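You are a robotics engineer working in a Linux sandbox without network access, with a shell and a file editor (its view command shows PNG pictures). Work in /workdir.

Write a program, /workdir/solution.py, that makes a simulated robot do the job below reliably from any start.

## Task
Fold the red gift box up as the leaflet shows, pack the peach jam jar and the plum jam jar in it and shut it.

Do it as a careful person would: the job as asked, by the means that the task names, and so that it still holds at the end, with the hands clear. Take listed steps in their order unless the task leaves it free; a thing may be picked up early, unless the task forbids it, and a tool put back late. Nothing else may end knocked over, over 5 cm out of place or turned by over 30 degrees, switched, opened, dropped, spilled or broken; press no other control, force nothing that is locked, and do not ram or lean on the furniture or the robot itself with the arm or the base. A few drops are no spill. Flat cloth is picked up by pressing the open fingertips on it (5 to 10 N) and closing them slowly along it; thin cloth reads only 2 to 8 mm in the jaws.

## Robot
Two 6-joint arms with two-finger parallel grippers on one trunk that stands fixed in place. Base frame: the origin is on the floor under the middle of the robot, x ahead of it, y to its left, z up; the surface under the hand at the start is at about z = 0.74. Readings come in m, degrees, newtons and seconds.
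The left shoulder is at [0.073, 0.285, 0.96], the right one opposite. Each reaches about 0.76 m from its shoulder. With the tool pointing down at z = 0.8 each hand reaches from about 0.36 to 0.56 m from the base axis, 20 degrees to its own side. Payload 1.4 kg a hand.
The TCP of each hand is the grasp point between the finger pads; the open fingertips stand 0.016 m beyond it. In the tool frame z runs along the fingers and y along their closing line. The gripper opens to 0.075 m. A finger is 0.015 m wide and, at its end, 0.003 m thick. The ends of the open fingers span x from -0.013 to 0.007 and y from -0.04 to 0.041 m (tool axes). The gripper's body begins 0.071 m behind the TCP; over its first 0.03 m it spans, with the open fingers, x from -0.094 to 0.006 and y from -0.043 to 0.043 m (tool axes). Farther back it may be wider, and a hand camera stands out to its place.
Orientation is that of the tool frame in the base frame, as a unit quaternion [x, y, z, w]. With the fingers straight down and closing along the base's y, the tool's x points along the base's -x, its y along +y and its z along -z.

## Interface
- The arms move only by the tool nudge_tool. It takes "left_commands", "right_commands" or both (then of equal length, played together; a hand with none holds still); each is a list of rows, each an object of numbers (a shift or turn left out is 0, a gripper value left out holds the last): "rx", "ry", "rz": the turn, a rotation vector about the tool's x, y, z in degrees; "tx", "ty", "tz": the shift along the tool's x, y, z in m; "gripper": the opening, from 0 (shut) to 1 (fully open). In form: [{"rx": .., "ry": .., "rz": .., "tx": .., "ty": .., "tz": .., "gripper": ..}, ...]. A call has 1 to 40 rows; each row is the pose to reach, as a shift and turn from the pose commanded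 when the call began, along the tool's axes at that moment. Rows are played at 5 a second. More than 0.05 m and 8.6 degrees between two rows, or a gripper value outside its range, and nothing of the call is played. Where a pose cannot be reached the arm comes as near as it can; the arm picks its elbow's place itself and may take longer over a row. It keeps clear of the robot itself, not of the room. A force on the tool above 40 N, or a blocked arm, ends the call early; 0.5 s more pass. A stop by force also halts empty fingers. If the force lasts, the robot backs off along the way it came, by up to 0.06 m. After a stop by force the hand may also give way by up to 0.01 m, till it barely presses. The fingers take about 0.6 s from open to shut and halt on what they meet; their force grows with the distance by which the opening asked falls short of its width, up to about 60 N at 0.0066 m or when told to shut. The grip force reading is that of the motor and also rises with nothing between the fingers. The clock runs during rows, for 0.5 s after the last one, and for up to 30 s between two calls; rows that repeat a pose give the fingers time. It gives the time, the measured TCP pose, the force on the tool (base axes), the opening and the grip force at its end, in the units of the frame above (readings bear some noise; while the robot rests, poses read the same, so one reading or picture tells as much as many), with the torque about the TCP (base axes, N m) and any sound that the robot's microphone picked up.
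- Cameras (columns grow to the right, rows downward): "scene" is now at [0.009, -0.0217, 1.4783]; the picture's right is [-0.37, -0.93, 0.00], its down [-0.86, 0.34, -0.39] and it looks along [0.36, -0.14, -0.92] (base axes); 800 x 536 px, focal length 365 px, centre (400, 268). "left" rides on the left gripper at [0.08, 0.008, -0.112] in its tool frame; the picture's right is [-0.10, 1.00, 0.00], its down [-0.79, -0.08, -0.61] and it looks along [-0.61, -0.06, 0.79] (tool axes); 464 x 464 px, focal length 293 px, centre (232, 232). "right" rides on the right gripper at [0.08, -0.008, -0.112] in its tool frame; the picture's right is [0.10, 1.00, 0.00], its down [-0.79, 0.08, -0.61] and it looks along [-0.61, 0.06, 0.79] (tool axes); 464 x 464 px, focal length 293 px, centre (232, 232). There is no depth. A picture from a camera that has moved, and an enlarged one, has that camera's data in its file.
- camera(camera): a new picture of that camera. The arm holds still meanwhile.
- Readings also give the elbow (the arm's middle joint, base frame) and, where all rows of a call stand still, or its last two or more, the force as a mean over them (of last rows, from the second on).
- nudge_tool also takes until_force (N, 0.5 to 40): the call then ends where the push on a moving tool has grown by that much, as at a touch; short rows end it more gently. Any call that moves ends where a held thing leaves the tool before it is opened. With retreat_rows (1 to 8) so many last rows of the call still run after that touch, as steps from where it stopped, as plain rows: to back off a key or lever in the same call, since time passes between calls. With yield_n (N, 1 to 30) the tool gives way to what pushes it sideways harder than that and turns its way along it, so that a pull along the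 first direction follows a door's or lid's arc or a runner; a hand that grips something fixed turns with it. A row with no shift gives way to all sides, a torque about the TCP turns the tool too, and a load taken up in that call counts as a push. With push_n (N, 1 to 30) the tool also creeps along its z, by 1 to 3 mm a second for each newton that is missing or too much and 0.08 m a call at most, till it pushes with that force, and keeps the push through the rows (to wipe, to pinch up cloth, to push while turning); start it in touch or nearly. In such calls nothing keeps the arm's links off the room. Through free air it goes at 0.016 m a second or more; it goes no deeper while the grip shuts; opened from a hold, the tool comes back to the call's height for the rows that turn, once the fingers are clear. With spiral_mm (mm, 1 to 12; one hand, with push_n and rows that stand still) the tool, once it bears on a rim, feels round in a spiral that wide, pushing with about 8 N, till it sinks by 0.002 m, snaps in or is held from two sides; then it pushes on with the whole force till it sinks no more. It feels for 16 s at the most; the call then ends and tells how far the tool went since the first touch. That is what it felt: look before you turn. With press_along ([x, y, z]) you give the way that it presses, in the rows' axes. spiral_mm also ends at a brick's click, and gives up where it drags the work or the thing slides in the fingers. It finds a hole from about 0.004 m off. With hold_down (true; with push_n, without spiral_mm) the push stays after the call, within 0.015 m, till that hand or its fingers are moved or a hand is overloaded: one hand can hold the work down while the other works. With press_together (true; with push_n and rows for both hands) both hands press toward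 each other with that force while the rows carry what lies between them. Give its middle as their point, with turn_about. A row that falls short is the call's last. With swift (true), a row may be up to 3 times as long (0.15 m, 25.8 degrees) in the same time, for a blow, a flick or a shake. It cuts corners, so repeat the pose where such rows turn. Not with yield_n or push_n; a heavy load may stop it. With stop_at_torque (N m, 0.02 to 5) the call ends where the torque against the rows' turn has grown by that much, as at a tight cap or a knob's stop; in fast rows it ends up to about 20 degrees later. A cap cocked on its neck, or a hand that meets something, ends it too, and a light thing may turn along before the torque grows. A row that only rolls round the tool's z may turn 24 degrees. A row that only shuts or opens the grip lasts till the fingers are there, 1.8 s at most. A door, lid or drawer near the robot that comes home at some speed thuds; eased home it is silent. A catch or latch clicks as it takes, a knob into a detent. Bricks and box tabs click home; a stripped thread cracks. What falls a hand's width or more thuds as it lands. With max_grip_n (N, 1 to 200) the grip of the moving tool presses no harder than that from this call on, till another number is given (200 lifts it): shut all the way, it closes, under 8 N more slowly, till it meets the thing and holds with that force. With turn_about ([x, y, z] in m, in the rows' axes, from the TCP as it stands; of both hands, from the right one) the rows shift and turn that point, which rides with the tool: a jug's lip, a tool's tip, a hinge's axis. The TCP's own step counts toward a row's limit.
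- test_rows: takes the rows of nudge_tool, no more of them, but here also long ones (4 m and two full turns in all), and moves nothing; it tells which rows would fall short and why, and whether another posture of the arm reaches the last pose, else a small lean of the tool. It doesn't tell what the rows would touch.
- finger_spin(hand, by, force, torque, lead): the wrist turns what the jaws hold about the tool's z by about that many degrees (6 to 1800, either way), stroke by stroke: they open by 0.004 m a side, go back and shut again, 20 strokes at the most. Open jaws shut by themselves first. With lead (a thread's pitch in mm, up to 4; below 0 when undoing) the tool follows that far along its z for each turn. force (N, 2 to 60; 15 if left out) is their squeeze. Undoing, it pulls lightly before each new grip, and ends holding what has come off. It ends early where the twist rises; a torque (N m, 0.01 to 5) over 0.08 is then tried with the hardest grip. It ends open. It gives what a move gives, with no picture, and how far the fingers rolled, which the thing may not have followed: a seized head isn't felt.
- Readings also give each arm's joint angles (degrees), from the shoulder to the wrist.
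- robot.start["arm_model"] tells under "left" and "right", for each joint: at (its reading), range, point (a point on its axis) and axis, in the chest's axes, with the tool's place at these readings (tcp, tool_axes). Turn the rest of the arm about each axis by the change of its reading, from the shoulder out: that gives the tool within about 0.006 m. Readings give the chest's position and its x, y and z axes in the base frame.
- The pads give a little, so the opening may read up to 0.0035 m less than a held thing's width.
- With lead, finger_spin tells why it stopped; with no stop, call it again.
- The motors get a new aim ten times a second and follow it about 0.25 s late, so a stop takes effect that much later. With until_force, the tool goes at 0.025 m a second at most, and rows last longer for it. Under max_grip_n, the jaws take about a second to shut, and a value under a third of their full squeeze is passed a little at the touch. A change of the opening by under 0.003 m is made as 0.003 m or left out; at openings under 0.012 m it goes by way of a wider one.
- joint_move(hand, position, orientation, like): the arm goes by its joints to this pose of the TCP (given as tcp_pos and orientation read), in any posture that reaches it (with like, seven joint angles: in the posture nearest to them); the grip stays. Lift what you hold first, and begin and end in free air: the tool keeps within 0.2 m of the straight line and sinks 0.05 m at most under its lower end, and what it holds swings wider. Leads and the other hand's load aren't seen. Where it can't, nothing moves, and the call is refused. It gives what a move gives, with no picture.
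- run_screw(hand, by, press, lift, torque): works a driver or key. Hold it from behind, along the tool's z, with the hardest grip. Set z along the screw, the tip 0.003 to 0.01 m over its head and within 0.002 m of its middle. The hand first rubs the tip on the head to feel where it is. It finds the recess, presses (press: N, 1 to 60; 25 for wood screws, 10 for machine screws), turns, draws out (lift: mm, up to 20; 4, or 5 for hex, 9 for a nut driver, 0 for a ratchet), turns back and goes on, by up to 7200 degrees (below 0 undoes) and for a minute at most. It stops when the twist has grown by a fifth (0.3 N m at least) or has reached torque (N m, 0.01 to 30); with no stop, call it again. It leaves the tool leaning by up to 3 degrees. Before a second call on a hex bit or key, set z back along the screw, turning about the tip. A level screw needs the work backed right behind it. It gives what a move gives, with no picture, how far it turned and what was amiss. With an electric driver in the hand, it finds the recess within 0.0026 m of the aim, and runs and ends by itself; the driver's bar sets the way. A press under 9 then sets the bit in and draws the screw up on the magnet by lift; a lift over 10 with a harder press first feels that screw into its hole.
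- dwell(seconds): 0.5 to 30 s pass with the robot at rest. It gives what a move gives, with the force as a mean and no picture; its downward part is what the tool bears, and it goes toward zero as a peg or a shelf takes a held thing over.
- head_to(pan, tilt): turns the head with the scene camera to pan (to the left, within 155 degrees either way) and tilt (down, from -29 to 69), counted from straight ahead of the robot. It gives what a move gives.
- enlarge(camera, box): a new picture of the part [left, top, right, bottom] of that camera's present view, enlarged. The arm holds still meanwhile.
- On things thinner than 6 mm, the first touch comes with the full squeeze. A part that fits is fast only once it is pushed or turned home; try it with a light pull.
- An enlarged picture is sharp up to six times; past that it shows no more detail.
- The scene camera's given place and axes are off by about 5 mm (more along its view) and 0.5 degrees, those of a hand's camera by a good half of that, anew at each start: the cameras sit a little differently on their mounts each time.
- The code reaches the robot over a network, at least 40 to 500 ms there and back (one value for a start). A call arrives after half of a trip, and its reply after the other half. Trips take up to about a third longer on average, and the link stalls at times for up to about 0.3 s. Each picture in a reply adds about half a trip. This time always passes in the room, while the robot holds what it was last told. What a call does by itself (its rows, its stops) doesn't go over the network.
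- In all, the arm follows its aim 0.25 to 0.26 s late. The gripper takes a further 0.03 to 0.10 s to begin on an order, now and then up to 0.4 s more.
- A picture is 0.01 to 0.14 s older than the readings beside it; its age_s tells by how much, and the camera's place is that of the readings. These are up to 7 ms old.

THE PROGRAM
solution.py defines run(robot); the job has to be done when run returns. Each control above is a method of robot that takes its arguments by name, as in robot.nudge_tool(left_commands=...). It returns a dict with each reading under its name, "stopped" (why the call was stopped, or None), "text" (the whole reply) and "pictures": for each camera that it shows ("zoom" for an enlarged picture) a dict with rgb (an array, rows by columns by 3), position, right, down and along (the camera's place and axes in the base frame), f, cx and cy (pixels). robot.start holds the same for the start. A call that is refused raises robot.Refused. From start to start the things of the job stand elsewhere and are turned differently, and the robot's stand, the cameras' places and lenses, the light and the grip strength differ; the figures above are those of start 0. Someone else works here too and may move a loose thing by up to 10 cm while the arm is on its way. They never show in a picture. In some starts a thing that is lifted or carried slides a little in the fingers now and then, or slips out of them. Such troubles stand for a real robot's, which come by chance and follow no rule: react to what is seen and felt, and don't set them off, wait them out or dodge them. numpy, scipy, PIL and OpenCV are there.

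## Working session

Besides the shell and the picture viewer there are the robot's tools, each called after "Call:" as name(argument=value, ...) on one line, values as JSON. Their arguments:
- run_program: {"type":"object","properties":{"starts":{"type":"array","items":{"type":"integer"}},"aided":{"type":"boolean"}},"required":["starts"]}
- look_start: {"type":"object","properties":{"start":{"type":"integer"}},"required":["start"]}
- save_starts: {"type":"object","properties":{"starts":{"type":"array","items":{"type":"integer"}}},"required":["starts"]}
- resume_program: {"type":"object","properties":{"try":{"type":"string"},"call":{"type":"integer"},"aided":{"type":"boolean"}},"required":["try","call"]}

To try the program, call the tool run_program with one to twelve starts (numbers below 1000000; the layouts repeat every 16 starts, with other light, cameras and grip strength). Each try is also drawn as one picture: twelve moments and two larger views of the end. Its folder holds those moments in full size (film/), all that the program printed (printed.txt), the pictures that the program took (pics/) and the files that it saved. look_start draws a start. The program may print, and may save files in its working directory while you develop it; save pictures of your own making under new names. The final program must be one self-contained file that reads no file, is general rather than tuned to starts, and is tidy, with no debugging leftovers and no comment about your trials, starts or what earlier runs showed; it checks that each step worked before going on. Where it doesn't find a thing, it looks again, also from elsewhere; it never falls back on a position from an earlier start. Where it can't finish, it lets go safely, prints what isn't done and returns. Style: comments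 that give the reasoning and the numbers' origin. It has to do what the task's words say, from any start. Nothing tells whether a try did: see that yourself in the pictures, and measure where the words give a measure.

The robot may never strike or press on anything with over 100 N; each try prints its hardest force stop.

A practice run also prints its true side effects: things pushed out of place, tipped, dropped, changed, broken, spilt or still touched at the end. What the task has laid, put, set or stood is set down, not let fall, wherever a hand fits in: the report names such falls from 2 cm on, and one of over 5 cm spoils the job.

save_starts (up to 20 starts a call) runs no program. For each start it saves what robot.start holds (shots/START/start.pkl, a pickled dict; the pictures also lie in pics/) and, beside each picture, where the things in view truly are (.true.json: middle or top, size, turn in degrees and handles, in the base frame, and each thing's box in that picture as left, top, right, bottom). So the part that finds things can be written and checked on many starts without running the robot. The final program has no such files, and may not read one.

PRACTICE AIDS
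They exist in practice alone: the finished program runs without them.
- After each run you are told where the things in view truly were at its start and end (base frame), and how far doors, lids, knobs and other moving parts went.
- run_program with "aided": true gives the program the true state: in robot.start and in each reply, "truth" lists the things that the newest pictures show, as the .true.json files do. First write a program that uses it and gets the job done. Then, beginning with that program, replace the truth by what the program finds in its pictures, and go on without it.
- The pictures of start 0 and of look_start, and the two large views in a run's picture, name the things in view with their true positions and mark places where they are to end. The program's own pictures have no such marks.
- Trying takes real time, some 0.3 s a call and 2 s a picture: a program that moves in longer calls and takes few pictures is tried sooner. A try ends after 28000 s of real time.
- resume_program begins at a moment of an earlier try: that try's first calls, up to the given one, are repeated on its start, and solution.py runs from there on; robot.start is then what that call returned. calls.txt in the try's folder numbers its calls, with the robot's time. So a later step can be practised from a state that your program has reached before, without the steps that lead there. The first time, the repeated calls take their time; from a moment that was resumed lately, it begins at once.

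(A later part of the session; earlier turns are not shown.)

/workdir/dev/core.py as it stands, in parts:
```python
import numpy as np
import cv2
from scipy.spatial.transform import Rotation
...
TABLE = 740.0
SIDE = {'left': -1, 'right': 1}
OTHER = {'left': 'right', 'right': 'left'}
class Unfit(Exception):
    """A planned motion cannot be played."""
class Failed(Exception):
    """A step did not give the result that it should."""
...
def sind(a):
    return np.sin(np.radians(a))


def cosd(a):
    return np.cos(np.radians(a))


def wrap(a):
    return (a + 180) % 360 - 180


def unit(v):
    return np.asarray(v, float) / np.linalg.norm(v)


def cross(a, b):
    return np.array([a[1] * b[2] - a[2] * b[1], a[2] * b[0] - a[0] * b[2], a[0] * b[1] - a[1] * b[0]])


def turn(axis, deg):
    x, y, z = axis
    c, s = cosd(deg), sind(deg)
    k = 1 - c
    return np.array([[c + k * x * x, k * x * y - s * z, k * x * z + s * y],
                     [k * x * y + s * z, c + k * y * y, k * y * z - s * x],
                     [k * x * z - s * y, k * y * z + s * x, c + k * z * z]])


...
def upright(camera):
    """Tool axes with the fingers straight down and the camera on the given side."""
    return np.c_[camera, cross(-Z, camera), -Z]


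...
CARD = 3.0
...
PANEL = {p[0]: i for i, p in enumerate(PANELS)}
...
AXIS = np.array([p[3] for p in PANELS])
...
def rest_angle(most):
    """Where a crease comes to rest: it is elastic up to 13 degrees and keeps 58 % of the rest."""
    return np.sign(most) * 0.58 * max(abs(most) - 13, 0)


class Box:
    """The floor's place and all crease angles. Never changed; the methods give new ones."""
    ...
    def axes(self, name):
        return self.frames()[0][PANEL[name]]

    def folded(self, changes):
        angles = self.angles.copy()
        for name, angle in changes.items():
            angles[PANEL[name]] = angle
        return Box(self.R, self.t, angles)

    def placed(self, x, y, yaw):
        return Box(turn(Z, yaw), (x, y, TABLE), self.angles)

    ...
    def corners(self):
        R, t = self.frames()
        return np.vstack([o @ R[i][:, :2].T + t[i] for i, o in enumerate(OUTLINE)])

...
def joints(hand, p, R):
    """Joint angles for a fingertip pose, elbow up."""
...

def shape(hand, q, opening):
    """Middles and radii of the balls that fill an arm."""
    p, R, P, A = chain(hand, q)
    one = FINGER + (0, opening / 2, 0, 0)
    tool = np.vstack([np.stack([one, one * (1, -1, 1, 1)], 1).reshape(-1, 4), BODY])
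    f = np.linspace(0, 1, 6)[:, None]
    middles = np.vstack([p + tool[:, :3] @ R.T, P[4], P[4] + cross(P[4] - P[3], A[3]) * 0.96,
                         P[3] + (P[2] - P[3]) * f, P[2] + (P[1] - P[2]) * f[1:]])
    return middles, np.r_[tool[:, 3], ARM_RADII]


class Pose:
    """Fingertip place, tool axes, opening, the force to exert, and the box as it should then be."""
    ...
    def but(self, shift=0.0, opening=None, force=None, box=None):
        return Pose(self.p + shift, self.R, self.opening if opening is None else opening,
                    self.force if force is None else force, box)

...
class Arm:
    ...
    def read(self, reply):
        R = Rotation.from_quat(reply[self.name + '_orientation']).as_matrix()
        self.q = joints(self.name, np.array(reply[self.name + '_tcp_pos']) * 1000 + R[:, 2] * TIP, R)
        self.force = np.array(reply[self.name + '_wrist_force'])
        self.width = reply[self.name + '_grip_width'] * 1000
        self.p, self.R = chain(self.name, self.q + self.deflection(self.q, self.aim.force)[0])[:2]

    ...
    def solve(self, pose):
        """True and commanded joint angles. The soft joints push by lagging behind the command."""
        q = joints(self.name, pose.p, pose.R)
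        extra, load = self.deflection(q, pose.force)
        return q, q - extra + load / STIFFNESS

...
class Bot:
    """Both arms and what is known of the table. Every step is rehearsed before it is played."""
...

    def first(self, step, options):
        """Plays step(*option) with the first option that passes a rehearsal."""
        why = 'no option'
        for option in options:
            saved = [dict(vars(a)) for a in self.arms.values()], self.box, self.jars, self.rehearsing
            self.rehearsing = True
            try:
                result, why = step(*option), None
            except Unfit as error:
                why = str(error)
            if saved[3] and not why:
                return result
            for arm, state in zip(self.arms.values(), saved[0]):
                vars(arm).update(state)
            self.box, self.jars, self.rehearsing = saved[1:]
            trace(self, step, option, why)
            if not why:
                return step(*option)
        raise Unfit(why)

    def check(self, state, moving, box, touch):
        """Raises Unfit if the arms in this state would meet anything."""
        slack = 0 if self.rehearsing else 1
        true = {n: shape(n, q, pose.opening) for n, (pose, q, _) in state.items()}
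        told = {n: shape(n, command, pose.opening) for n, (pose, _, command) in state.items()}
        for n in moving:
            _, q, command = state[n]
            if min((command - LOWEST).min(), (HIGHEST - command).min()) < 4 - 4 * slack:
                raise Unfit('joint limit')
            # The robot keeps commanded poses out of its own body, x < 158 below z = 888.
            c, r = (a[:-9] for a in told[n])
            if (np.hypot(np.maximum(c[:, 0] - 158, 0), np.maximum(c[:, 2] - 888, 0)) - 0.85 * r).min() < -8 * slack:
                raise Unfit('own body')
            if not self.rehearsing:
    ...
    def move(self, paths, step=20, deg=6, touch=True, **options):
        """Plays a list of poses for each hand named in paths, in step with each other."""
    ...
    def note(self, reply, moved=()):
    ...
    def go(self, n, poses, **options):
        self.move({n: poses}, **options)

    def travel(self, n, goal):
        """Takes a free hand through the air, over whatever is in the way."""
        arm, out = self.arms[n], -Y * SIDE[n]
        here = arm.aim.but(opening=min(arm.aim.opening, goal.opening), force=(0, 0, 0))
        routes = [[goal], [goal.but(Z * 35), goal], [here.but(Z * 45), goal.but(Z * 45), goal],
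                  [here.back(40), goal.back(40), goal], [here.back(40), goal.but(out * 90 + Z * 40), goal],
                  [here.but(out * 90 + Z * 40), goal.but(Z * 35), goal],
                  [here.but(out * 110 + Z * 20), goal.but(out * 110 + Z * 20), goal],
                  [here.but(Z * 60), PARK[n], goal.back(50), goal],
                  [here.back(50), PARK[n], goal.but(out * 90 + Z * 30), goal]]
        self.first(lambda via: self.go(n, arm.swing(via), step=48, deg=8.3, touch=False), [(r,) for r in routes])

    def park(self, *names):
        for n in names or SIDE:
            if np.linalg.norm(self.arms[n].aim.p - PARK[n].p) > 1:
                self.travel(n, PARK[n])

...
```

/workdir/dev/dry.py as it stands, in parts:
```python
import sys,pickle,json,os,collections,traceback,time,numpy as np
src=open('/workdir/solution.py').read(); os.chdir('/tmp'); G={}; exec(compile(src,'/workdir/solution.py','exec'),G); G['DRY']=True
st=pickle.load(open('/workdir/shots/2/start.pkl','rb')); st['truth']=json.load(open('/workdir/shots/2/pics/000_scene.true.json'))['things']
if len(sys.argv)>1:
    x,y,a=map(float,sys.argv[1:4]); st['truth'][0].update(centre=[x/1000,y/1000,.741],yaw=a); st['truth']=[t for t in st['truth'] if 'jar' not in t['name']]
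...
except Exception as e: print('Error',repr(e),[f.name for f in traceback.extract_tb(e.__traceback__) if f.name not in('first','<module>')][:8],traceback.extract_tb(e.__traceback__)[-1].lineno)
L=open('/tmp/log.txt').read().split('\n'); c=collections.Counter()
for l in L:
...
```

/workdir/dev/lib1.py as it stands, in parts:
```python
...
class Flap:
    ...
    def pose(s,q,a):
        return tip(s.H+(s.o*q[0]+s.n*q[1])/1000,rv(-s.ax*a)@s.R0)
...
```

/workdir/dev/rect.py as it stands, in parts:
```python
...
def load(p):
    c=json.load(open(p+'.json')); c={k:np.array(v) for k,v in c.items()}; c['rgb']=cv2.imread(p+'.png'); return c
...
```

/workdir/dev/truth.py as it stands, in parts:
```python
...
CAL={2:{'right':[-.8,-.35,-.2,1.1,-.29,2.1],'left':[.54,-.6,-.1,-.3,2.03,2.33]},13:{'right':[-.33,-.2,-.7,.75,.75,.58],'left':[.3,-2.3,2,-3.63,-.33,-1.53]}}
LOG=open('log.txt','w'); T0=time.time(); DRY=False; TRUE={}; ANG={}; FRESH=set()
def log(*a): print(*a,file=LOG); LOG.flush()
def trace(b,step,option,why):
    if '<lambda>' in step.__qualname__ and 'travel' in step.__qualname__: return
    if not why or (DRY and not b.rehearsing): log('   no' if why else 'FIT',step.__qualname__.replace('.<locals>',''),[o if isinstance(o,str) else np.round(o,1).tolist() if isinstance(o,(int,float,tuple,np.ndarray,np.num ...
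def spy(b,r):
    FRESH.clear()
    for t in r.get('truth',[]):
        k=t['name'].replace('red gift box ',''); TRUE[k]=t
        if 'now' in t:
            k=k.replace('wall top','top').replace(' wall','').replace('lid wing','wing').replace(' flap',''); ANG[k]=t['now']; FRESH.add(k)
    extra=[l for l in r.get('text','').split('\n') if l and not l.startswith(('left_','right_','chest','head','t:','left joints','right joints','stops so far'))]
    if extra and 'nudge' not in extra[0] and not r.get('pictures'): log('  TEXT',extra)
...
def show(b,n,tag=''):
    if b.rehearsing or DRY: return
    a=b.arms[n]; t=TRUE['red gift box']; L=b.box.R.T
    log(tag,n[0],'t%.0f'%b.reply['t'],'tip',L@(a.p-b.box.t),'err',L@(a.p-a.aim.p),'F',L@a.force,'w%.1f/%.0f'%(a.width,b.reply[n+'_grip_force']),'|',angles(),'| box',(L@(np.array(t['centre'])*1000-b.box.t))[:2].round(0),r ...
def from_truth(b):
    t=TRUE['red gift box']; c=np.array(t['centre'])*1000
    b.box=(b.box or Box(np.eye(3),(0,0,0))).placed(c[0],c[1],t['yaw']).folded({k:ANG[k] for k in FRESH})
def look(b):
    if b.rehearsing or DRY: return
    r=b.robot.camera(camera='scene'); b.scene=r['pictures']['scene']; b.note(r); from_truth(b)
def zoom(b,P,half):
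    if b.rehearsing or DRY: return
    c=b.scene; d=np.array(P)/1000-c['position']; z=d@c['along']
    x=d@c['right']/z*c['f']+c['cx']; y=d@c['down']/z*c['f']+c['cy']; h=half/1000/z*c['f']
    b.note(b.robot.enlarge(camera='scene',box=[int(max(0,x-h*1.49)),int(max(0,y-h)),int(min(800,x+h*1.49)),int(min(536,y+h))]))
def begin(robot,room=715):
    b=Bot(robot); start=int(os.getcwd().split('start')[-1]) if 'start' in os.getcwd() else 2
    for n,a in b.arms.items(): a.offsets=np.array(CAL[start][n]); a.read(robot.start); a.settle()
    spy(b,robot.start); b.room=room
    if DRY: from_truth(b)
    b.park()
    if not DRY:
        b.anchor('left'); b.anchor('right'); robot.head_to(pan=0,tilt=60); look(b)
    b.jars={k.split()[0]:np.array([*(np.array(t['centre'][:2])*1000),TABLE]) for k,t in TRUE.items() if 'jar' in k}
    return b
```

```bash
cd /workdir && cat > dev/steps.py <<'E'


# ---------------------------------------------------------------- ways of touching the card

def leaning(camera, toward, lean):
    """Tool axes for a hand whose wrist leans toward a level direction."""
    return turn(cross(Z, toward), lean) @ upright(camera)


def heel(R, opening=0.0):
    """How far the lowest corner of the fingertips (11 by 3 mm each) lies below their middle."""
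    return 5.5 * abs(R[2, 0]) + (3 + opening / 2) * abs(R[2, 1])


def level(v):
    return unit(v * (1, 1, 0))


def hands_along(direction):
    """Both hands, first the one on whose side this direction points."""
    return ('left', 'right') if direction[1] > 0 else ('right', 'left')


def stances(n):
    """Ways for a hand to press on the card while its wrist leaves room for the other one."""
    own = -Y * SIDE[n]
    out = [turn(Z, -a * SIDE[n]) @ own for a in (40, 10, -20)]
    return ([(leaning(o, o, 32), 40) for o in out] + [(leaning(-X, own, 30), 0)]
            + [(leaning(o, o, 20), 40) for o in out] + [(leaning(-X, own, 15), 0)])


def brace(b, n, spot, R, opening, force=16):
    """Pins the blank to the table."""
    rest = Pose(spot + Z * (CARD + heel(R, opening)), R, opening)
    b.travel(n, rest.but(Z * 25))
    b.go(n, [rest.but(Z * 5), rest.but(-Z, force=-2 * Z), rest.but(force=-force * Z)], step=6)
    show(b, n, 'brace')


def unbrace(b, n):
    free = b.arms[n].aim.but(force=(0, 0, 0))
    b.go(n, [free, free.but(Z * 30)], step=25)


def lift_edge(b, n, edge, out, along, pitch, push, rise):
    """Raises a flat panel by friction on its edge, far enough for the crease to keep a gap.

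    The back of the shut fingers, down on the table, pushes the edge toward its crease and then
    rises. The card's friction (about 0.45) carries the edge along. The bracing hand gets a share
    of the push to resist, or its soft arm would let the blank slide.
    """
    m, arm = OTHER[n], b.arms[n]
    hold = b.arms[m].aim
    R = turn(cross(Z, out), 6) @ leaning(along, along, pitch)

    def at(gap, z, inward=0.0, down=0.0):
        return Pose(edge + out * (3 + gap) + Z * (heel(R) + z), R, 0, -out * inward - Z * down)

    def both(poses):
        b.move({n: poses, m: [hold.but(force=hold.force - 0.4 * out * (p.force @ out)) for p in poses]},
               step=50, deg=8.5)

    b.travel(n, at(7, 20))
    b.go(n, [at(7, 4), at(7, -1, 0, 1.5), at(7, -1, 0, 1.5)], step=5)
    felt = np.clip(arm.p[2] - at(0, 0).p[2], -3, 5)
    both([at(0, felt, f, 2) for f in np.linspace(1, push, 8)] + [at(0, felt, push, 1)]
         + [at(0, felt + z, push) for z in np.arange(0, rise + 1, 2.5)])
    show(b, n, 'lifted')
    both([at(0, felt + rise, f) for f in np.linspace(push, 0, 4)] + [at(14, felt + rise)])
    show(b, n, 'let go')


def fold_over(b, n, name, spot, width, along, pitch, stiffness, most, press):
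    """Wedges the shut fingers under a raised edge and folds the panel right over.

    spot is a point of the crease, width the panel's from there to the edge, stiffness that of the
    crease in N mm a degree. The fingers lean 30 degrees all the way: first their back carries the
    edge, from 60 degrees on their tip pushes the panel's face.
    """
    box, axis = b.box, b.box.R @ AXIS[PANEL[name]]
    out = cross(Z, axis)
    R = turn(axis, -30) @ leaning(along, along, pitch)
    ahead = turn(axis, -30) @ -Z
    under = cross(axis, ahead)

    def at(angle, deep=14, gap=0.0, force=0.0):
        e = out * cosd(angle) + Z * sind(angle)
        inward = cross(axis, e)
        edge = spot + e * width - inward * CARD / 2
        if angle < 60:
            p = edge + ahead * deep + under * (3 + 0.1 * deep + gap)
        else:
            p = edge - e * deep - inward * (gap + 3 * abs(inward @ under))
        p[2] = max(p[2], TABLE + heel(R))
        return Pose(p, R, 0, inward * force, box.folded({name: angle}))

    start = max(box[name], 8)
    b.travel(n, at(start, 14, 14).but(Z * 25))
    b.go(n, [at(start, 14, 14), at(start)]
         + [at(a, force=stiffness * (0.42 * a + 7.5) / (width - 10)) for a in np.arange(start + 10, most, 10)]
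         + [at(most, force=press)] * 3, step=10)
    show(b, n, 'flat')
    rest = rest_angle(most)
    back = [at(a, gap=4) for a in np.arange(most - 10, 69, -15)]
    b.go(n, [p.but(box=box.folded({name: max(rest, p.box[name])})) for p in back] + [back[-1].but(Z * 45)])
    show(b, n, 'rest')


def astride(box, name, u, v, side, pitch):
    """The fingertips at a point of a standing panel, one on each face, the wrist leaning along it."""
    camera = side * cross(Z, level(box.axes(name)[:, 2]))
    return Pose(box.at(u, v, CARD / 2, name), leaning(camera, camera, pitch))


def pinch(b, n, pose, opening=30, grip=50):
    b.travel(n, pose.back(45, opening))
    b.go(n, [pose.but(opening=opening)], step=12)
    b.go(n, [pose] * 3, max_grip_n=grip)
    show(b, n, 'pinched')


def unpinch(b, n, opening=26, back=50):
    held = b.arms[n].aim
    b.go(n, [held.but(force=held.force / 2)] + [held.back(0, opening)] * 3 + [held.back(back, opening)],
         max_grip_n=200)


def carried(grip, before, after, force=(0, 0, 0), on='floor'):
    """The pose of a hand that holds a panel fast while the box goes from one state to another."""
    (R0, t0), (R1, t1) = ((box.axes(on), box.at(0, 0, 0, on)) for box in (before, after))
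    Q = R1 @ R0.T
    return Pose(t1 + Q @ (grip.p - t0), Q @ grip.R, grip.opening, force, after)


# ---------------------------------------------------------------- moving things about

def fitted(b, box):
    """The box moved toward the robot as far as is needed to keep it off the leaflet."""
    over = max(box.corners()[:, 0].max() - (b.room - 10), 0)
    return box.placed(box.t[0] - over, box.t[1], box.yaw)


def slide(b, x, y, yaw):
    """Slides the blank to a place by a panel that stands already, in as many grips as it takes."""

    def stroke(share, name, u, v, n, side, pitch):
        box = b.box
        grip = astride(box, name, u, v, side, pitch)
        change = np.array([goal.t[0] - box.t[0], y - box.t[1], wrap(yaw - box.yaw)])
        count = int(np.abs(change * share / (25, 25, 6)).max()) + 2
        states = [fitted(b, box.placed(*(np.array([*box.t[:2], box.yaw]) + change * f)))
                  for f in np.linspace(0, share, count + 1)[1:]]
        pinch(b, n, grip)
        b.go(n, [carried(grip, box, state) for state in states] * 1, step=15, deg=4)
        show(b, n, 'slid')
        unpinch(b, n)
        b.park(n)

    for _ in range(5):
        goal = fitted(b, b.box.placed(x, y, yaw))
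        if np.linalg.norm(goal.t - b.box.t) < 15 and abs(wrap(yaw - b.box.yaw)) < 5:
            return
        handles = [('front', u, -100) for u in (45, -45) if b.box['front'] > 70]
        handles += [(side + ' back ear', 118 * s, 88) for side, s in SIDE.items()
                    if b.box[side + ' back ear'] > 70 and not handles]
        b.first(stroke, [(share, *handle, n, side, pitch) for share in (1, 0.6, 0.3) for pitch in (0, 15, -15)
                         for handle in handles for n in hands_along(b.box.at(*handle[1:], 0, handle[0]))
                         for side in (1, -1)])
        look(b)
    raise Failed('the blank could not be brought to its place')


def shift_jar(b, name, goal):
    """Sets a jar aside, carrying it just clear of the flat card."""

    def carry(n, heading, pitch):
        camera = turn(Z, heading) @ -X
        R = leaning(camera, camera, pitch)
        start = b.jars[name]
        grip = Pose(start + Z * 12, R, 75)
        b.travel(n, grip.back(60))
        b.jars = {k: p for k, p in b.jars.items() if k != name}
        b.go(n, [grip], step=12)
        b.go(n, [grip.but(opening=0)] * 3, max_grip_n=25)
        show(b, n, 'jar')
        held = grip.but(opening=54)
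        b.go(n, [p.but(opening=0) for p in (held.but(Z * 12), held.but(goal - start + Z * 12), held.but(goal - start))],
             step=15)
        down = grip.but(goal - start)
        b.go(n, [down] * 3 + [down.back(60)], max_grip_n=200)
        b.jars = {**b.jars, name: goal}

    n = hands_along(goal)[0]
    b.first(carry, [(n, heading, pitch) for pitch in (0, 15, -15, 30) for heading in (0, 45, -45, 90, -90)])
    b.park(n)


def clear_jars(b):
    for name, place in b.jars.items():
        aside = np.array([330, np.sign(place[1]) * 450, TABLE])
        if np.linalg.norm(place - aside) > 40:
            shift_jar(b, name, aside)


# ---------------------------------------------------------------- the creases

def raise_panel(b, name, spots, braces, width, push, rise, stiffness, most, press):
    """Lifts a flat panel's edge and folds it over, so that it springs back to upright."""
    axis = b.box.R @ AXIS[PANEL[name]]
    out = cross(Z, axis)
    postures = [(s * axis, pitch) for pitch in (0, 8, -8, 16, -16, 24) for s in (1, -1)]

    def work(spot, hold, n, R, opening):
        crease = b.box.at(*spot)
        brace(b, OTHER[n], b.box.at(*hold), R, opening)
        if b.box[name] < 7:
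            b.first(lambda along, pitch: lift_edge(b, n, crease + out * width, out, along, pitch, push, rise), postures)
            b.box = b.box.folded({name: 10})
            glance(b, name)
        if b.box[name] > 5:
            b.first(lambda along, pitch: fold_over(b, n, name, crease + Z * CARD / 2, width, along, pitch,
                                                   stiffness, most, press), postures)
        else:
            b.go(n, [b.arms[n].aim.but(Z * 30)])
        unbrace(b, OTHER[n])
        b.park(n, OTHER[n])

    hands = hands_along(b.box.at(*spots[0]) + out * width - b.box.at(*braces[0]))
    b.first(work, [(spot, hold, n, *stance) for n in hands for spot, hold in zip(spots, braces)
                   for stance in stances(OTHER[n])])
    look(b)


def raise_back_ear(b, side):
    s, name = SIDE[side], side + ' back ear'
    for attempt in range(4):
        if b.box[name] > 84:
            return
        raise_panel(b, name, [(90 * s, 82)] * 2, [(-30 * s, 85), (-70 * s, 85)], 52, 9 + attempt, 25, 0, 174, 6)
    raise Failed('the %s would not stand up' % name)


def raise_front(b):
    near = -np.sign(b.box.U[0])
    for attempt in range(4):
        if b.box['front'] > 85:
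            return
        raise_panel(b, 'front', [(25 * near, -56.5), (50 * near, -56.5)], [(25 * near, 22), (0, 22)],
                    68, 10 + attempt, 30, 8, 166, 14 + 2 * attempt)
    raise Failed('the front wall would not stand up')


def turn_front_ear(b, side):
    """Creases a front ear in the air: it is pinched and rolled round its upright hinge."""
    s, name = SIDE[side], side + ' front ear'

    def roll(n, most, facing):
        box = b.box
        grip = astride(box, name, 131 * s, -94, facing * s, 0)
        rest = rest_angle(most) if most > 100 else box[name] + rest_angle(most - box[name])
        pinch(b, n, grip, 34)
        angles = [*np.arange(box[name], most, 7), most, most, *np.arange(most, rest, -7), rest]
        b.go(n, [carried(grip, box, box.folded({name: a}), on=name) for a in angles], deg=8.3)
        show(b, n, 'rolled')
        unpinch(b, n, 20)

    def work(most, n, hold, R, opening):
        brace(b, OTHER[n], b.box.at(*hold), R, opening)
        b.first(lambda facing: roll(n, most, facing), [(1,), (-1,)])
        unbrace(b, OTHER[n])
        b.park(n, OTHER[n])

    for _ in range(4):
        if b.box[name] > 84:
            return
        b.first(work, [(most, side, hold, *stance) for most in (166, 90, 60) if most > b.box[name] + 40
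                       for hold in ((-60 * s, 90), (-60 * s, 170), (-150 * s, 0)) for stance in stances(OTHER[side])[:3]])
        look(b)
    raise Failed('the %s would not stay in' % name)
E
cat >> dev/truth.py <<'E'
def glance(b,name):
    if b.rehearsing or DRY: return
    if name in FRESH: b.box=b.box.folded({name:ANG[name]})
class Counted:
    def __init__(s,robot,n=0): s._r,s.n,s.start=robot,n,robot.start; s.Refused=getattr(robot,'Refused',Exception)
    def __getattr__(s,k):
        def f(**kw):
            r=getattr(s._r,k)(**kw); s.n+=1; return r
        return f
def startno(): return int(os.getcwd().split('start')[-1]) if 'start' in os.getcwd() else int(os.environ.get('ST',2))
def checkpoint(b,tag):
    if DRY: log('--',tag,b.box.t[:2].round(0),round(b.box.yaw),{k:round(b.box[k]) for k in PANEL if abs(b.box[k])>1}); return
    d={k:v for k,v in vars(b).items() if k not in('robot','reply')}; os.makedirs('/workdir/dev/ck',exist_ok=True)
    pickle.dump(({k:([dict(vars(a),aim=vars(a.aim)) for a in v.values()] if k=='arms' else (v.R,v.t,v.angles) if k=='box' else v) for k,v in d.items()},b.robot.n,TRUE,ANG),open(f'/workdir/dev/ck/{startno()}_{tag}.pkl','wb'))
    log('CHECKPOINT',tag,os.path.basename(os.getcwd()),'call',b.robot.n,'t',b.reply['t'],'|',b.box.t[:2].round(0),round(b.box.yaw),angles())
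def resume(robot,tag):
    d,n,t,a=pickle.load(open(f'/workdir/dev/ck/{startno()}_{tag}.pkl','rb')); b=Bot(Counted(robot,n)); TRUE.update(t); ANG.update(a)
    for k,v in d.items():
        if k=='arms':
            for arm,st in zip(b.arms.values(),v): vars(arm).update(st,aim=Pose(**st['aim']))
        else: setattr(b,k,Box(*v) if k=='box' else v)
    return b
E
python3 - <<'E'
import re
s=open('/workdir/dev/truth.py').read()
s=s.replace("b=Bot(robot); start=int(os.getcwd().split('start')[-1]) if 'start' in os.getcwd() else 2","b=Bot(Counted(robot)); start=startno(); room=[590,780,720,620,720,760,625,670,750,600,740,710,770,720,690,680][start%16]")
s=s.replace("CAL[start][n]","CAL.get(start,CAL[2])[n]")
open('/workdir/dev/truth.py','w').write(s)
s=open('/workdir/dev/dry.py').read()
s=s.replace("""st=pickle.load(open('/workdir/shots/2/start.pkl','rb')); st['truth']=json.load(open('/workdir/shots/2/pics/000_scene.true.json'))['things']
if len(sys.argv)>1:""","""N=os.environ['ST']=sys.argv[1] if len(sys.argv)==2 else '2'
st=pickle.load(open(f'/workdir/shots/{N}/start.pkl','rb')); st['truth']=list({t['name']:t for f in('scene','left','right') for t in json.load(open(f'/workdir/shots/{N}/pics/000_{f}.true.json'))['things']}.values())
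if len(sys.argv)>2:""").replace("os.chdir('/tmp')","os.makedirs(f'/tmp/d{os.getpid()}'); os.chdir(f'/tmp/d{os.getpid()}')").replace("'/tmp/log.txt'","'log.txt'")
open('/workdir/dev/dry.py','w').write(s)
E
cat > dev/m1.py <<'E'


def run(robot):
    b = begin(robot)
    clear_jars(b); look(b); checkpoint(b,'jars')
    try:
        raise_front(b)
    except Unfit:
        for side in SIDE:
            try: raise_back_ear(b, side); break
            except Unfit: pass
        checkpoint(b,'ear')
        slide(b, 380, 0, 0 if abs(b.box.yaw) < 90 else 180); checkpoint(b,'side')
        raise_front(b)
    if DRY: b.box=b.box.folded({'left front ear':-34,'right front ear':-34})
    checkpoint(b,'front')
    slide(b, 380, 0, -90); checkpoint(b,'square')
    for side in SIDE: turn_front_ear(b, side)
    checkpoint(b,'fears')
    for side in SIDE: raise_back_ear(b, side)
    checkpoint(b,'bears')
E
cat > dev/mk.sh <<'E'
#!/bin/bash
cd /workdir; cat dev/core.py dev/truth.py dev/steps.py dev/$1.py > solution.py
E
chmod +x dev/mk.sh; dev/mk.sh m1; python3 dev/dry.py 2
```

```text
Error Unfit('out of reach') ['run', 'slide'] 373
FIT shift_jar.carry ['left', 0, 0] 
    no {'shift_jar.carry:own body': 1}
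FIT shift_jar.carry ['right', 45, 0] 
-- jars [408. -59.] -94 {}
    no {'raise_panel.work:joint limit': 18, 'raise_panel.work:other arm': 9, 'raise_panel.work:wrist load': 3, 'raise_panel.work:own body': 2}
FIT raise_panel.work [[-90, 82], [30, 85], 'left', [[-0.5, -0.8, 0.3], [-0.6, 0.6, 0.4], [-0.5, 0.0, -0.8]], 40] 
    no {'raise_panel.work.<lambda>:joint limit': 1}
FIT raise_panel.work.<lambda> [[-1.0, 0.1, -0.0], 0] 
    no {'raise_panel.work.<lambda>:joint limit': 1}
FIT raise_panel.work.<lambda> [[-1.0, 0.1, -0.0], 0] 
-- ear [408. -59.] -94 {'left back ear': 93}
    no {'slide.stroke:joint limit': 12, 'slide.stroke:out of reach': 24}

rows 270 calls 26 sim~ 77.4 cpu 101
```

```bash
cd /workdir && cat > /tmp/p.py <<'E'
import cProfile,pstats,sys,runpy
sys.argv=['dry.py','2']
cProfile.run("runpy.run_path('/workdir/dev/dry.py')",'/tmp/prof')
pstats.Stats('/tmp/prof').sort_stats('cumtime').print_stats(28)
E
OMP_NUM_THREADS=1 python3 /tmp/p.py | tail -42 | cut -c1-150
```

```text
-- ear [408. -59.] -94 {'left back ear': 93}
    no {'slide.stroke:joint limit': 12, 'slide.stroke:out of reach': 24}

rows 270 calls 26 sim~ 77.4 cpu 116
Thu Dec 31 01:03:57 2026    /tmp/prof

         79470732 function calls (79455325 primitive calls) in 115.933 seconds

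   Ordered by: cumulative time
   List reduced from 2303 to 28 due to restriction <28>

   ncalls  tottime  percall  cumtime  percall filename:lineno(function)
    382/1    0.003    0.000  115.934  115.934 {built-in method builtins.exec}
        1    0.000    0.000  115.934  115.934 <string>:1(<module>)
        1    0.000    0.000  115.934  115.934 <frozen runpy>:269(run_path)
        1    0.000    0.000  115.931  115.931 <frozen runpy>:91(_run_module_code)
        1    0.000    0.000  115.931  115.931 <frozen runpy>:65(_run_code)
        1    0.000    0.000  115.931  115.931 /workdir/dev/dry.py:1(<module>)
        1    0.000    0.000  115.517  115.517 /workdir/solution.py:820(run)
    540/9    0.149    0.000  115.509   12.834 /workdir/solution.py:355(first)
      496    0.013    0.000  113.374    0.229 /workdir/solution.py:448(travel)
     3573    0.011    0.000  113.176    0.032 /workdir/solution.py:458(<lambda>)
        2    0.000    0.000  111.933   55.966 /workdir/solution.py:745(raise_panel)
       34    0.000    0.000  111.925    3.292 /workdir/solution.py:751(work)
        1    0.000    0.000  109.976  109.976 /workdir/solution.py:781(raise_front)
     3508    0.152    0.000  106.721    0.030 /workdir/solution.py:409(move)
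     3460    0.014    0.000  105.726    0.031 /workdir/solution.py:445(go)
      372    0.001    0.000  103.070    0.277 /workdir/solution.py:755(<lambda>)
      372    0.004    0.000  103.069    0.277 /workdir/solution.py:583(lift_edge)
    62668    8.780    0.000   58.993    0.001 /workdir/solution.py:375(check)
     3556    0.720    0.000   47.269    0.013 /workdir/solution.py:306(rows)
   582833   19.775    0.000   45.943    0.000 /workdir/solution.py:190(chain)
   250672    4.917    0.000   33.958    0.000 /workdir/solution.py:243(shape)
   139755    0.334    0.000   28.768    0.000 /workdir/solution.py:300(solve)
  3711715   10.947    0.000   23.861    0.000 /workdir/solution.py:42(turn)
   139753    0.967    0.000   23.523    0.000 /workdir/solution.py:283(deflection)
  1480403   11.815    0.000   11.815    0.000 {method 'reduce' of 'numpy.ufunc' objects}
     3573    0.434    0.000    8.366    0.002 /workdir/solution.py:329(swing)
   140044    2.075    0.000    8.229    0.000 /workdir/solution.py:51(rotvec)
```

```bash
cd /workdir && python3 - <<'E'
s=open('dev/core.py').read()
a=s.index("    def first(self, step, options):"); b=s.index("    def check(self")
s=s[:a]+'''    def first(self, step, options):
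        """Plays step(*option) with the first option that passes a quick and a full rehearsal."""
        why, mode = 'no option', self.rehearsing
        for option in options:
            saved = [dict(vars(a)) for a in self.arms.values()], self.box, self.jars
            for self.rehearsing in [mode] if mode else ['quick', 'full']:
                try:
                    result, why = step(*option), None
                except Unfit as error:
                    why = str(error)
                if mode and not why:
                    return result
                for arm, state in zip(self.arms.values(), saved[0]):
                    vars(arm).update(state)
                self.box, self.jars = saved[1:]
                if why:
                    break
            self.rehearsing = mode
            trace(self, step, option, why)
            if not why:
                return step(*option)
        raise Unfit(why)

'''+s[b:]
s=s.replace('''        true = {n: shape(n, q, pose.opening) for n, (pose, q, _) in state.items()}
        told = {n: shape(n, command, pose.opening) for n, (pose, _, command) in state.items()}
''','''        true = {n: shape(n, *q, pose.opening) for n, (pose, q, _) in state.items()}
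        told = {n: shape(n, *command, pose.opening) for n, (pose, _, command) in state.items()}
''')
s=s.replace('''def shape(hand, q, opening):
    """Middles and radii of the balls that fill an arm."""
''','''@lru_cache(64)
def shape(hand, *angles_and_opening):
    """Middles and radii of the balls that fill an arm."""
    *q, opening = angles_and_opening
''')
s=s.replace("import numpy as np\n","from functools import lru_cache\nfrom math import cos, radians, sin\n\nimport numpy as np\n",1)
s=s.replace("    return np.sin(np.radians(a))","    return sin(radians(a))").replace("    return np.cos(np.radians(a))","    return cos(radians(a))")
s=s.replace("    x, y, z = axis\n","    x, y, z = axis.tolist()\n")
s=s.replace('''        here = arm.aim.but(opening=min(arm.aim.opening, goal.opening), force=(0, 0, 0))
''','''        if self.rehearsing == 'quick':
            arm.aim, arm.command = goal, arm.solve(goal)[1]
            return self.go(n, [goal], touch=False)
        here = arm.aim.but(opening=min(arm.aim.opening, goal.opening), force=(0, 0, 0))
''')
open('dev/core.py','w').write(s)
E
dev/mk.sh m1; export OMP_NUM_THREADS=1; python3 dev/dry.py 2
cat > /tmp/t.py <<'E'
import os; os.chdir('/tmp')
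exec(open('/workdir/solution.py').read())
box=Box(np.eye(3),(0,0,0)).placed(408,-59,-94).folded({'left back ear':93})
for n in SIDE:
  for side in (1,-1):
    for pitch in (0,15,30):
        g=astride(box,'left back ear',-118,88,side,pitch); o=[]
        for p in (g.back(45),g,carried(g,box,box.placed(380,0,180))):
            try: o.append(joints(n,p.p,p.R).round())
            except Unfit: o.append('far')
        print(n,side,pitch,g.p,*o)
E
python3 /tmp/t.py
```

```text
Error Unfit('out of reach') ['run', 'slide'] 381
FIT shift_jar.carry ['left', 0, 0] 
    no {'shift_jar.carry:own body': 1}
FIT shift_jar.carry ['right', 45, 0] 
-- jars [408. -59.] -94 {}
    no {'raise_panel.work:joint limit': 16, 'raise_panel.work:other arm': 11, 'raise_panel.work:wrist load': 3, 'raise_panel.work:own body': 2}
FIT raise_panel.work [[-90, 82], [30, 85], 'left', [[-0.5, -0.8, 0.3], [-0.6, 0.6, 0.4], [-0.5, 0.0, -0.8]], 40] 
    no {'raise_panel.work.<lambda>:joint limit': 1}
FIT raise_panel.work.<lambda> [[-1.0, 0.1, -0.0], 0] 
    no {'raise_panel.work.<lambda>:joint limit': 1}
FIT raise_panel.work.<lambda> [[-1.0, 0.1, -0.0], 0] 
-- ear [408. -59.] -94 {'left back ear': 93}
    no {'slide.stroke:joint limit': 12, 'slide.stroke:out of reach': 24}

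rows 270 calls 26 sim~ 77.4 cpu 3
left 1 0 [502.   23.2 769.5] [  35.   54.   59.   66.   90. -149.] [  35.   57.   64.   59.   90. -149.] far
left 1 15 [502.   23.2 769.5] far far far
left 1 30 [502.   23.2 769.5] far far far
left -1 0 [502.   23.2 769.5] far far far
left -1 15 [502.   23.2 769.5] [33. 57. 55. 55. 97. 28.] [32. 62. 54. 51. 97. 27.] far
left -1 30 [502.   23.2 769.5] [ 37.  41.  87.  26. 106.  29.] [ 35.  49.  82.  22. 105.  28.] [ 39.  64.  53.  43.  67. -47.]
right 1 0 [502.   23.2 769.5] [  39.   67.   36.   78.   90. -137.] [  39.   68.   43.   69.   90. -137.] [ 32.  57.  64.  58.  90. -58.]
right 1 15 [502.   23.2 769.5] far far [ 27.  49.  79.  45.  77. -62.]
right 1 30 [502.   23.2 769.5] far far [ 21.  44.  89.  34.  62. -66.]
right -1 0 [502.   23.2 769.5] far far [ 22.  48.  82.  50.  90. 112.]
right -1 15 [502.   23.2 769.5] [ 37.  71.  26.  71. 100.  40.] [ 36.  77.  25.  67. 100.  40.] [ 28.  54.  69.  64. 103. 119.]
right -1 30 [502.   23.2 769.5] [ 42.  50.  70.  38. 111.  42.] [ 40.  57.  66.  34. 110.  40.] [ 33.  66.  48.  83. 115. 127.]
```

```bash
cd /workdir && sed -i 's/for pitch in (0, 15, -15)$/for pitch in (0, 15, -15, 30)/' dev/steps.py && sed -i 's/slide(b, 380, 0, 0 if/slide(b, max(360, b.room-370), 0, 0 if/; s/slide(b, 380, 0, -90)/slide(b, max(380, b.room-370), 0, -90)/' dev/m1.py && python3 - <<'E'
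s=open('/workdir/dev/truth.py').read()
s=s.replace("""[o if isinstance(o,str) else np.round(o,1).tolist() if isinstance(o,(int,float,tuple,np.ndarray,np.number)) else '.' for o in option]""","""[o if isinstance(o,str) else np.round(o[:,2] if np.ndim(o)==2 else o,2).tolist() if isinstance(o,(int,float,tuple,np.ndarray,np.number)) else '.' for o in option]""")
open('/workdir/dev/truth.py','w').write(s)
E
dev/mk.sh m1; export OMP_NUM_THREADS=1; python3 dev/dry.py 2
```

```text
FIT shift_jar.carry ['left', 0, 0] 
    no {'shift_jar.carry:own body': 1}
FIT shift_jar.carry ['right', 45, 0] 
-- jars [408. -59.] -94 {}
    no {'raise_panel.work:joint limit': 16, 'raise_panel.work:other arm': 11, 'raise_panel.work:wrist load': 3, 'raise_panel.work:own body': 2}
FIT raise_panel.work [[-90, 82], [30, 85], 'left', [0.34, 0.41, -0.85], 40] 
    no {'raise_panel.work.<lambda>:joint limit': 1}
FIT raise_panel.work.<lambda> [[-1.0, 0.07, -0.0], 0] 
    no {'raise_panel.work.<lambda>:joint limit': 1}
FIT raise_panel.work.<lambda> [[-1.0, 0.07, -0.0], 0] 
-- ear [408. -59.] -94 {'left back ear': 93}
    no {'slide.stroke:joint limit': 4, 'slide.stroke:out of reach': 9}
FIT slide.stroke [1, 'left back ear', -118, 88, 'left', -1, 30] 
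-- side [360.   0.] -180 {'left back ear': 93}
    no {'raise_panel.work:other arm': 3}
FIT raise_panel.work [[25.0, -56.5], [25.0, 22.0], 'left', [0.0, 0.5, -0.87], 0] 
    no {'raise_panel.work.<lambda>:joint limit': 1}
FIT raise_panel.work.<lambda> [[-1.0, -0.0, -0.0], 0] 
    no {'raise_panel.work.<lambda>:joint limit': 1}
FIT raise_panel.work.<lambda> [[-1.0, -0.0, -0.0], 0] 
-- front [360.   0.] -180 {'front': 89, 'left front ear': -34, 'left back ear': 93, 'right front ear': -34}
    no {'slide.stroke:joint limit': 3}
FIT slide.stroke [1, 'front', 45, -100, 'right', -1, 0] 
-- square [380.   0.] -90 {'front': 89, 'left front ear': -34, 'left back ear': 93, 'right front ear': -34}
    no {'turn_front_ear.work:joint limit': 16, 'turn_front_ear.work:out of reach': 2}
FIT turn_front_ear.work [60, 'left', [60, 90], [0.34, 0.41, -0.85], 40] 
    no {'turn_front_ear.work.<lambda>:joint limit': 1}
FIT turn_front_ear.work.<lambda> [-1] 
    no {'turn_front_ear.work:joint limit': 2}
FIT turn_front_ear.work [166, 'left', [60, 90], [-0.18, 0.5, -0.85], 40] 
FIT turn_front_ear.work.<lambda> [1] 
    no {'turn_front_ear.work:box': 9, 'turn_front_ear.work:joint limit': 10, 'turn_front_ear.work:out of reach': 2}
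FIT turn_front_ear.work [60, 'right', [-60, 170], [0.34, -0.41, -0.85], 40] 
    no {'turn_front_ear.work.<lambda>:joint limit': 1}
FIT turn_front_ear.work.<lambda> [-1] 
    no {'turn_front_ear.work:box': 3}
FIT turn_front_ear.work [166, 'right', [-60, 170], [0.34, -0.41, -0.85], 40] 
FIT turn_front_ear.work.<lambda> [1] 
-- fears [380.   0.] -90 {'front': 89, 'left front ear': 89, 'left back ear': 93, 'right front ear': 89}
FIT raise_panel.work [[90, 82], [-30, 85], 'right', [0.34, -0.41, -0.85], 40] 
FIT raise_panel.work.<lambda> [[-1.0, -0.0, 0.0], 0] 
FIT raise_panel.work.<lambda> [[-1.0, -0.0, 0.0], 0] 
-- bears [380.   0.] -90 {'front': 89, 'left front ear': 89, 'left back ear': 93, 'right front ear': 89, 'right back ear': 93}

rows 1337 calls 102 sim~ 359.20000000000005 cpu 7
```

```bash
cd /workdir && export OMP_NUM_THREADS=1; python3 dev/dry.py 13 | grep -v lambda | cut -c1-130
```

```text
FIT shift_jar.carry ['left', 0, 0] 
FIT shift_jar.carry ['right', 0, 0] 
-- jars [393.  63.] -83 {}
    no {'raise_panel.work:other arm': 15, 'raise_panel.work:own body': 1, 'raise_panel.work:joint limit': 16}
FIT raise_panel.work [[-90, 82], [30, 85], 'left', [0.34, 0.41, -0.85], 40] 
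-- ear [393.  63.] -83 {'left back ear': 93}
    no {'slide.stroke:joint limit': 7, 'slide.stroke:out of reach': 10}
FIT slide.stroke [0.6, 'left back ear', -118, 88, 'left', -1, 0] 
FIT slide.stroke [1, 'left back ear', -118, 88, 'left', 1, 0] 
-- side [360.   0.] 0 {'left back ear': 93}
    no {'raise_panel.work:joint limit': 3}
FIT raise_panel.work [[-25.0, -56.5], [-25.0, 22.0], 'right', [0.0, -0.5, -0.87], 0] 
-- front [360.   0.] 0 {'front': 89, 'left front ear': -34, 'left back ear': 93, 'right front ear': -34}
    no {'slide.stroke:joint limit': 5, 'slide.stroke:out of reach': 1}
FIT slide.stroke [1, 'front', -45, -100, 'left', 1, 0] 
-- square [380.   0.] -90 {'front': 89, 'left front ear': -34, 'left back ear': 93, 'right front ear': -34}
    no {'turn_front_ear.work:joint limit': 16, 'turn_front_ear.work:out of reach': 2}
FIT turn_front_ear.work [60, 'left', [60, 90], [0.34, 0.41, -0.85], 40] 
    no {'turn_front_ear.work:joint limit': 2}
FIT turn_front_ear.work [166, 'left', [60, 90], [-0.18, 0.5, -0.85], 40] 
    no {'turn_front_ear.work:box': 9, 'turn_front_ear.work:joint limit': 10, 'turn_front_ear.work:out of reach': 2}
FIT turn_front_ear.work [60, 'right', [-60, 170], [0.34, -0.41, -0.85], 40] 
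    no {'turn_front_ear.work:box': 3}
FIT turn_front_ear.work [166, 'right', [-60, 170], [0.34, -0.41, -0.85], 40] 
-- fears [380.   0.] -90 {'front': 89, 'left front ear': 89, 'left back ear': 93, 'right front ear': 89}
    no {'raise_panel.work:joint limit': 3, 'raise_panel.work:box': 1}
FIT raise_panel.work [[90, 82], [-30, 85], 'right', [0.22, -0.26, -0.94], 40] 
-- bears [380.   0.] -90 {'front': 89, 'left front ear': 89, 'left back ear': 93, 'right front ear': 89, 'right back ear': 93}

rows 1380 calls 108 sim~ 373.2 cpu 8
```

Call:
run_program(starts=[2,13], aided=true)

```text
start 2: the program crashed; ended at 7 s after 6 calls; force stops 0; side effects: none; picture: runs/040_start2/film.png
truly, at the start (base frame, m): red gift box middle [0.408, -0.059, 0.741], turned -94.0 degrees; peach jam jar middle [0.488, 0.273, 0.761], turned -65.0 degrees; red gift box inside top [0.412, -0.059, 0.743], turned -94.0 degrees; plum jam jar middle [0.243, -0.339, 0.761], turned -74.0 degrees; red gift box right front ear middle [0.312, -0.168, 0.741], turned to -0.0 degrees (shut 90.0, open 0.0); red gift box right wall top middle [0.397, -0.223, 0.741], turned to 0.0 degrees (shut 90.0, open 0.0); red gift box right inner wall middle [0.395, -0.26, 0.741], turned to 0.0 degrees (shut 90.0, open 0.0); red gift box right outer wall middle [0.4, -0.186, 0.741], turned to -0.0 degrees (shut 90.0, open 0.0); red gift box right back ear middle [0.489, -0.179, 0.741], turned to 0.0 degrees (shut 90.0, open 0.0); red gift box front wall middle [0.318, -0.053, 0.741], turned to 0.0 degrees (shut 90.0, open 0.0); red gift box back wall middle [0.498, -0.064, 0.741], turned to -0.0 degrees (shut 90.0, open 0.0); red gift box right lid wing middle [0.58, -0.177, 0.741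], turned to 0.0 degrees (shut 90.0, open 0.0); red gift box left front ear middle [0.326, 0.062, 0.741], turned to -0.0 degrees (shut 90.0, open 0.0); red gift box lid middle [0.587, -0.07, 0.741], turned to -0.0 degrees (shut 90.0, open 0.0); red gift box left outer wall middle [0.416, 0.069, 0.741], turned to -0.0 degrees (shut 90.0, open 0.0); red gift box left back ear middle [0.504, 0.051, 0.741], turned to 0.0 degrees (shut 90.0, open 0.0)
truly, at the end (base frame, m): red gift box middle [0.408, -0.059, 0.741], turned -94.0 degrees; peach jam jar middle [0.488, 0.273, 0.761], turned -65.0 degrees; red gift box inside top [0.412, -0.059, 0.743], turned -94.0 degrees; plum jam jar middle [0.243, -0.339, 0.761], turned -74.0 degrees; red gift box right inner wall middle [0.395, -0.26, 0.741], turned to 0.0 degrees (shut 90.0, open 0.0); red gift box right wall top middle [0.397, -0.223, 0.741], turned to 0.0 degrees (shut 90.0, open 0.0); red gift box right front ear middle [0.312, -0.168, 0.741], turned to -0.0 degrees (shut 90.0, open 0.0); red gift box right outer wall middle [0.4, -0.186, 0.741], turned to -0.0 degrees (shut 90.0, open 0.0); red gift box right back ear middle [0.489, -0.179, 0.741], turned to 0.0 degrees (shut 90.0, open 0.0); red gift box left inner wall middle [0.42, 0.143, 0.741], turned to 0.0 degrees (shut 90.0, open 0.0)
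truly, parts that move: red gift box right front ear turns from 90 (shut) to 0 (open) degrees: -0 at the start, -0 to -0 on the way, -0 at the end; red gift box right wall top turns from 90 (shut) to 0 (open) degrees: 0 at the start, 0 to 0 on the way, 0 at the end; red gift box right inner wall turns from 90 (shut) to 0 (open) degrees: 0 at the start, 0 to 0 on the way, 0 at the end; red gift box right outer wall turns from 90 (shut) to 0 (open) degrees: -0 at the start, -0 to -0 on the way, -0 at the end; red gift box right back ear turns from 90 (shut) to 0 (open) degrees: 0 at the start, 0 to 0 on the way, 0 at the end; red gift box front wall turns from 90 (shut) to 0 (open) degrees: 0 at the start, 0 to 0 on the way, 0 at the end; red gift box back wall turns from 90 (shut) to 0 (open) degrees: -0 at the start, -0 to -0 on the way, -0 at the end; red gift box right lid wing turns from 90 (shut) to 0 (open) degrees: 0 at the start, 0 to 0 on the way, 0 at the end
Traceback (most recent call last):
  File "solution.py", line 832, in run
    b = begin(robot)
  File "solution.py", line 525, in begin
    b.anchor('left'); b.anchor('right'); robot.head_to(pan=0,tilt=60); look(b)
                                                                       ~~~~^^^
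  File "solution.py", line 512, in look
    r=b.robot.camera(camera='scene'); b.scene=r['pictures']['scene']; b.note(r); from_truth(b)
                                                                      ~~~~~~^^^
  File "solution.py", line 446, in note
    arm.read(reply)
    ~~~~~~~~^^^^^^^
  File "solution.py", line 295, in read
    R = Rotation.from_quat(reply[self.name + '_orientation']).as_matrix()
                           ~~~~~^^^^^^^^^^^^^^^^^^^^^^^^^^^^
KeyError: 'left_orientation'

start 13: the program crashed; ended at 8 s after 6 calls; force stops 0; side effects: none; picture: runs/040_start13/film.png
truly, at the start (base frame, m): red gift box middle [0.393, 0.063, 0.741], turned -83.0 degrees; peach jam jar middle [0.379, 0.373, 0.761], turned 123.0 degrees; red gift box inside top [0.397, 0.063, 0.743], turned -83.0 degrees; plum jam jar middle [0.475, -0.242, 0.761], turned 105.0 degrees; red gift box left outer wall middle [0.378, 0.19, 0.741], turned to -0.0 degrees (shut 90.0, open 0.0); red gift box left wall top middle [0.374, 0.227, 0.741], turned to 0.0 degrees (shut 90.0, open 0.0); red gift box left front ear middle [0.291, 0.167, 0.741], turned to -0.0 degrees (shut 90.0, open 0.0); red gift box left inner wall middle [0.37, 0.263, 0.741], turned to 0.0 degrees (shut 90.0, open 0.0); red gift box left back ear middle [0.468, 0.188, 0.741], turned to 0.0 degrees (shut 90.0, open 0.0); red gift box front wall middle [0.303, 0.053, 0.741], turned to 0.0 degrees (shut 90.0, open 0.0); red gift box back wall middle [0.483, 0.073, 0.741], turned to -0.0 degrees (shut 90.0, open 0.0); red gift box left lid wing middle [0.559, 0.19, 0.741], turned to 0.0 degrees (shut 90.0, open 0.0); red gift box right front ear middle [0.318, -0.062, 0.741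], turned to -0.0 degrees (shut 90.0, open 0.0); red gift box lid middle [0.571, 0.084, 0.741], turned to -0.0 degrees (shut 90.0, open 0.0); red gift box right outer wall middle [0.408, -0.064, 0.741], turned to -0.0 degrees (shut 90.0, open 0.0); red gift box right back ear middle [0.495, -0.041, 0.741], turned to 0.0 degrees (shut 90.0, open 0.0)
truly, at the end (base frame, m): red gift box middle [0.393, 0.063, 0.741], turned -83.0 degrees; peach jam jar middle [0.379, 0.373, 0.761], turned 123.0 degrees; red gift box inside top [0.397, 0.063, 0.743], turned -83.0 degrees; plum jam jar middle [0.475, -0.242, 0.761], turned 105.0 degrees; red gift box left inner wall middle [0.37, 0.263, 0.741], turned to 0.0 degrees (shut 90.0, open 0.0); red gift box left wall top middle [0.374, 0.227, 0.741], turned to 0.0 degrees (shut 90.0, open 0.0); red gift box left outer wall middle [0.378, 0.19, 0.741], turned to -0.0 degrees (shut 90.0, open 0.0); red gift box left front ear middle [0.291, 0.167, 0.741], turned to -0.0 degrees (shut 90.0, open 0.0); red gift box left back ear middle [0.468, 0.188, 0.741], turned to 0.0 degrees (shut 90.0, open 0.0); red gift box right inner wall middle [0.416, -0.137, 0.741], turned to 0.0 degrees (shut 90.0, open 0.0)
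truly, parts that move: red gift box left outer wall turns from 90 (shut) to 0 (open) degrees: -0 at the start, -0 to -0 on the way, -0 at the end; red gift box left wall top turns from 90 (shut) to 0 (open) degrees: 0 at the start, 0 to 0 on the way, 0 at the end; red gift box left front ear turns from 90 (shut) to 0 (open) degrees: -0 at the start, -0 to -0 on the way, -0 at the end; red gift box left inner wall turns from 90 (shut) to 0 (open) degrees: 0 at the start, 0 to 0 on the way, 0 at the end; red gift box left back ear turns from 90 (shut) to 0 (open) degrees: 0 at the start, 0 to 0 on the way, 0 at the end; red gift box front wall turns from 90 (shut) to 0 (open) degrees: 0 at the start, 0 to 0 on the way, 0 at the end; red gift box back wall turns from 90 (shut) to 0 (open) degrees: -0 at the start, -0 to -0 on the way, -0 at the end; red gift box left lid wing turns from 90 (shut) to 0 (open) degrees: 0 at the start, 0 to 0 on the way, 0 at the end
Traceback (most recent call last):
  File "solution.py", line 832, in run
    b = begin(robot)
  File "solution.py", line 525, in begin
    b.anchor('left'); b.anchor('right'); robot.head_to(pan=0,tilt=60); look(b)
                                                                       ~~~~^^^
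  File "solution.py", line 512, in look
    r=b.robot.camera(camera='scene'); b.scene=r['pictures']['scene']; b.note(r); from_truth(b)
                                                                      ~~~~~~^^^
  File "solution.py", line 446, in note
    arm.read(reply)
    ~~~~~~~~^^^^^^^
  File "solution.py", line 295, in read
    R = Rotation.from_quat(reply[self.name + '_orientation']).as_matrix()
                           ~~~~~^^^^^^^^^^^^^^^^^^^^^^^^^^^^
KeyError: 'left_orientation'
```

```bash
cd /workdir && python3 - <<'E'
s=open('/workdir/dev/truth.py').read()
s=s.replace("b.scene=r['pictures']['scene']; b.note(r); from_truth(b)","b.scene=r['pictures']['scene']; spy(b,r); from_truth(b)")
s=s.replace("    b.note(b.robot.enlarge(","    spy(b,b.robot.enlarge(").replace("; robot.head_to(","; b.robot.head_to(")
s+='''def run(robot):
    if DRY: return main(robot)
    try: main(robot)
    except Exception as e:
        import traceback; log('ERROR',repr(e),[(f.name,f.lineno) for f in traceback.extract_tb(e.__traceback__) if f.name!='first'])
        robot.camera(camera='scene')
'''
open('/workdir/dev/truth.py','w').write(s)
E
sed -i 's/^def run(robot)/def main(robot)/' dev/m1.py; dev/mk.sh m1
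```

```text
(no output)
```

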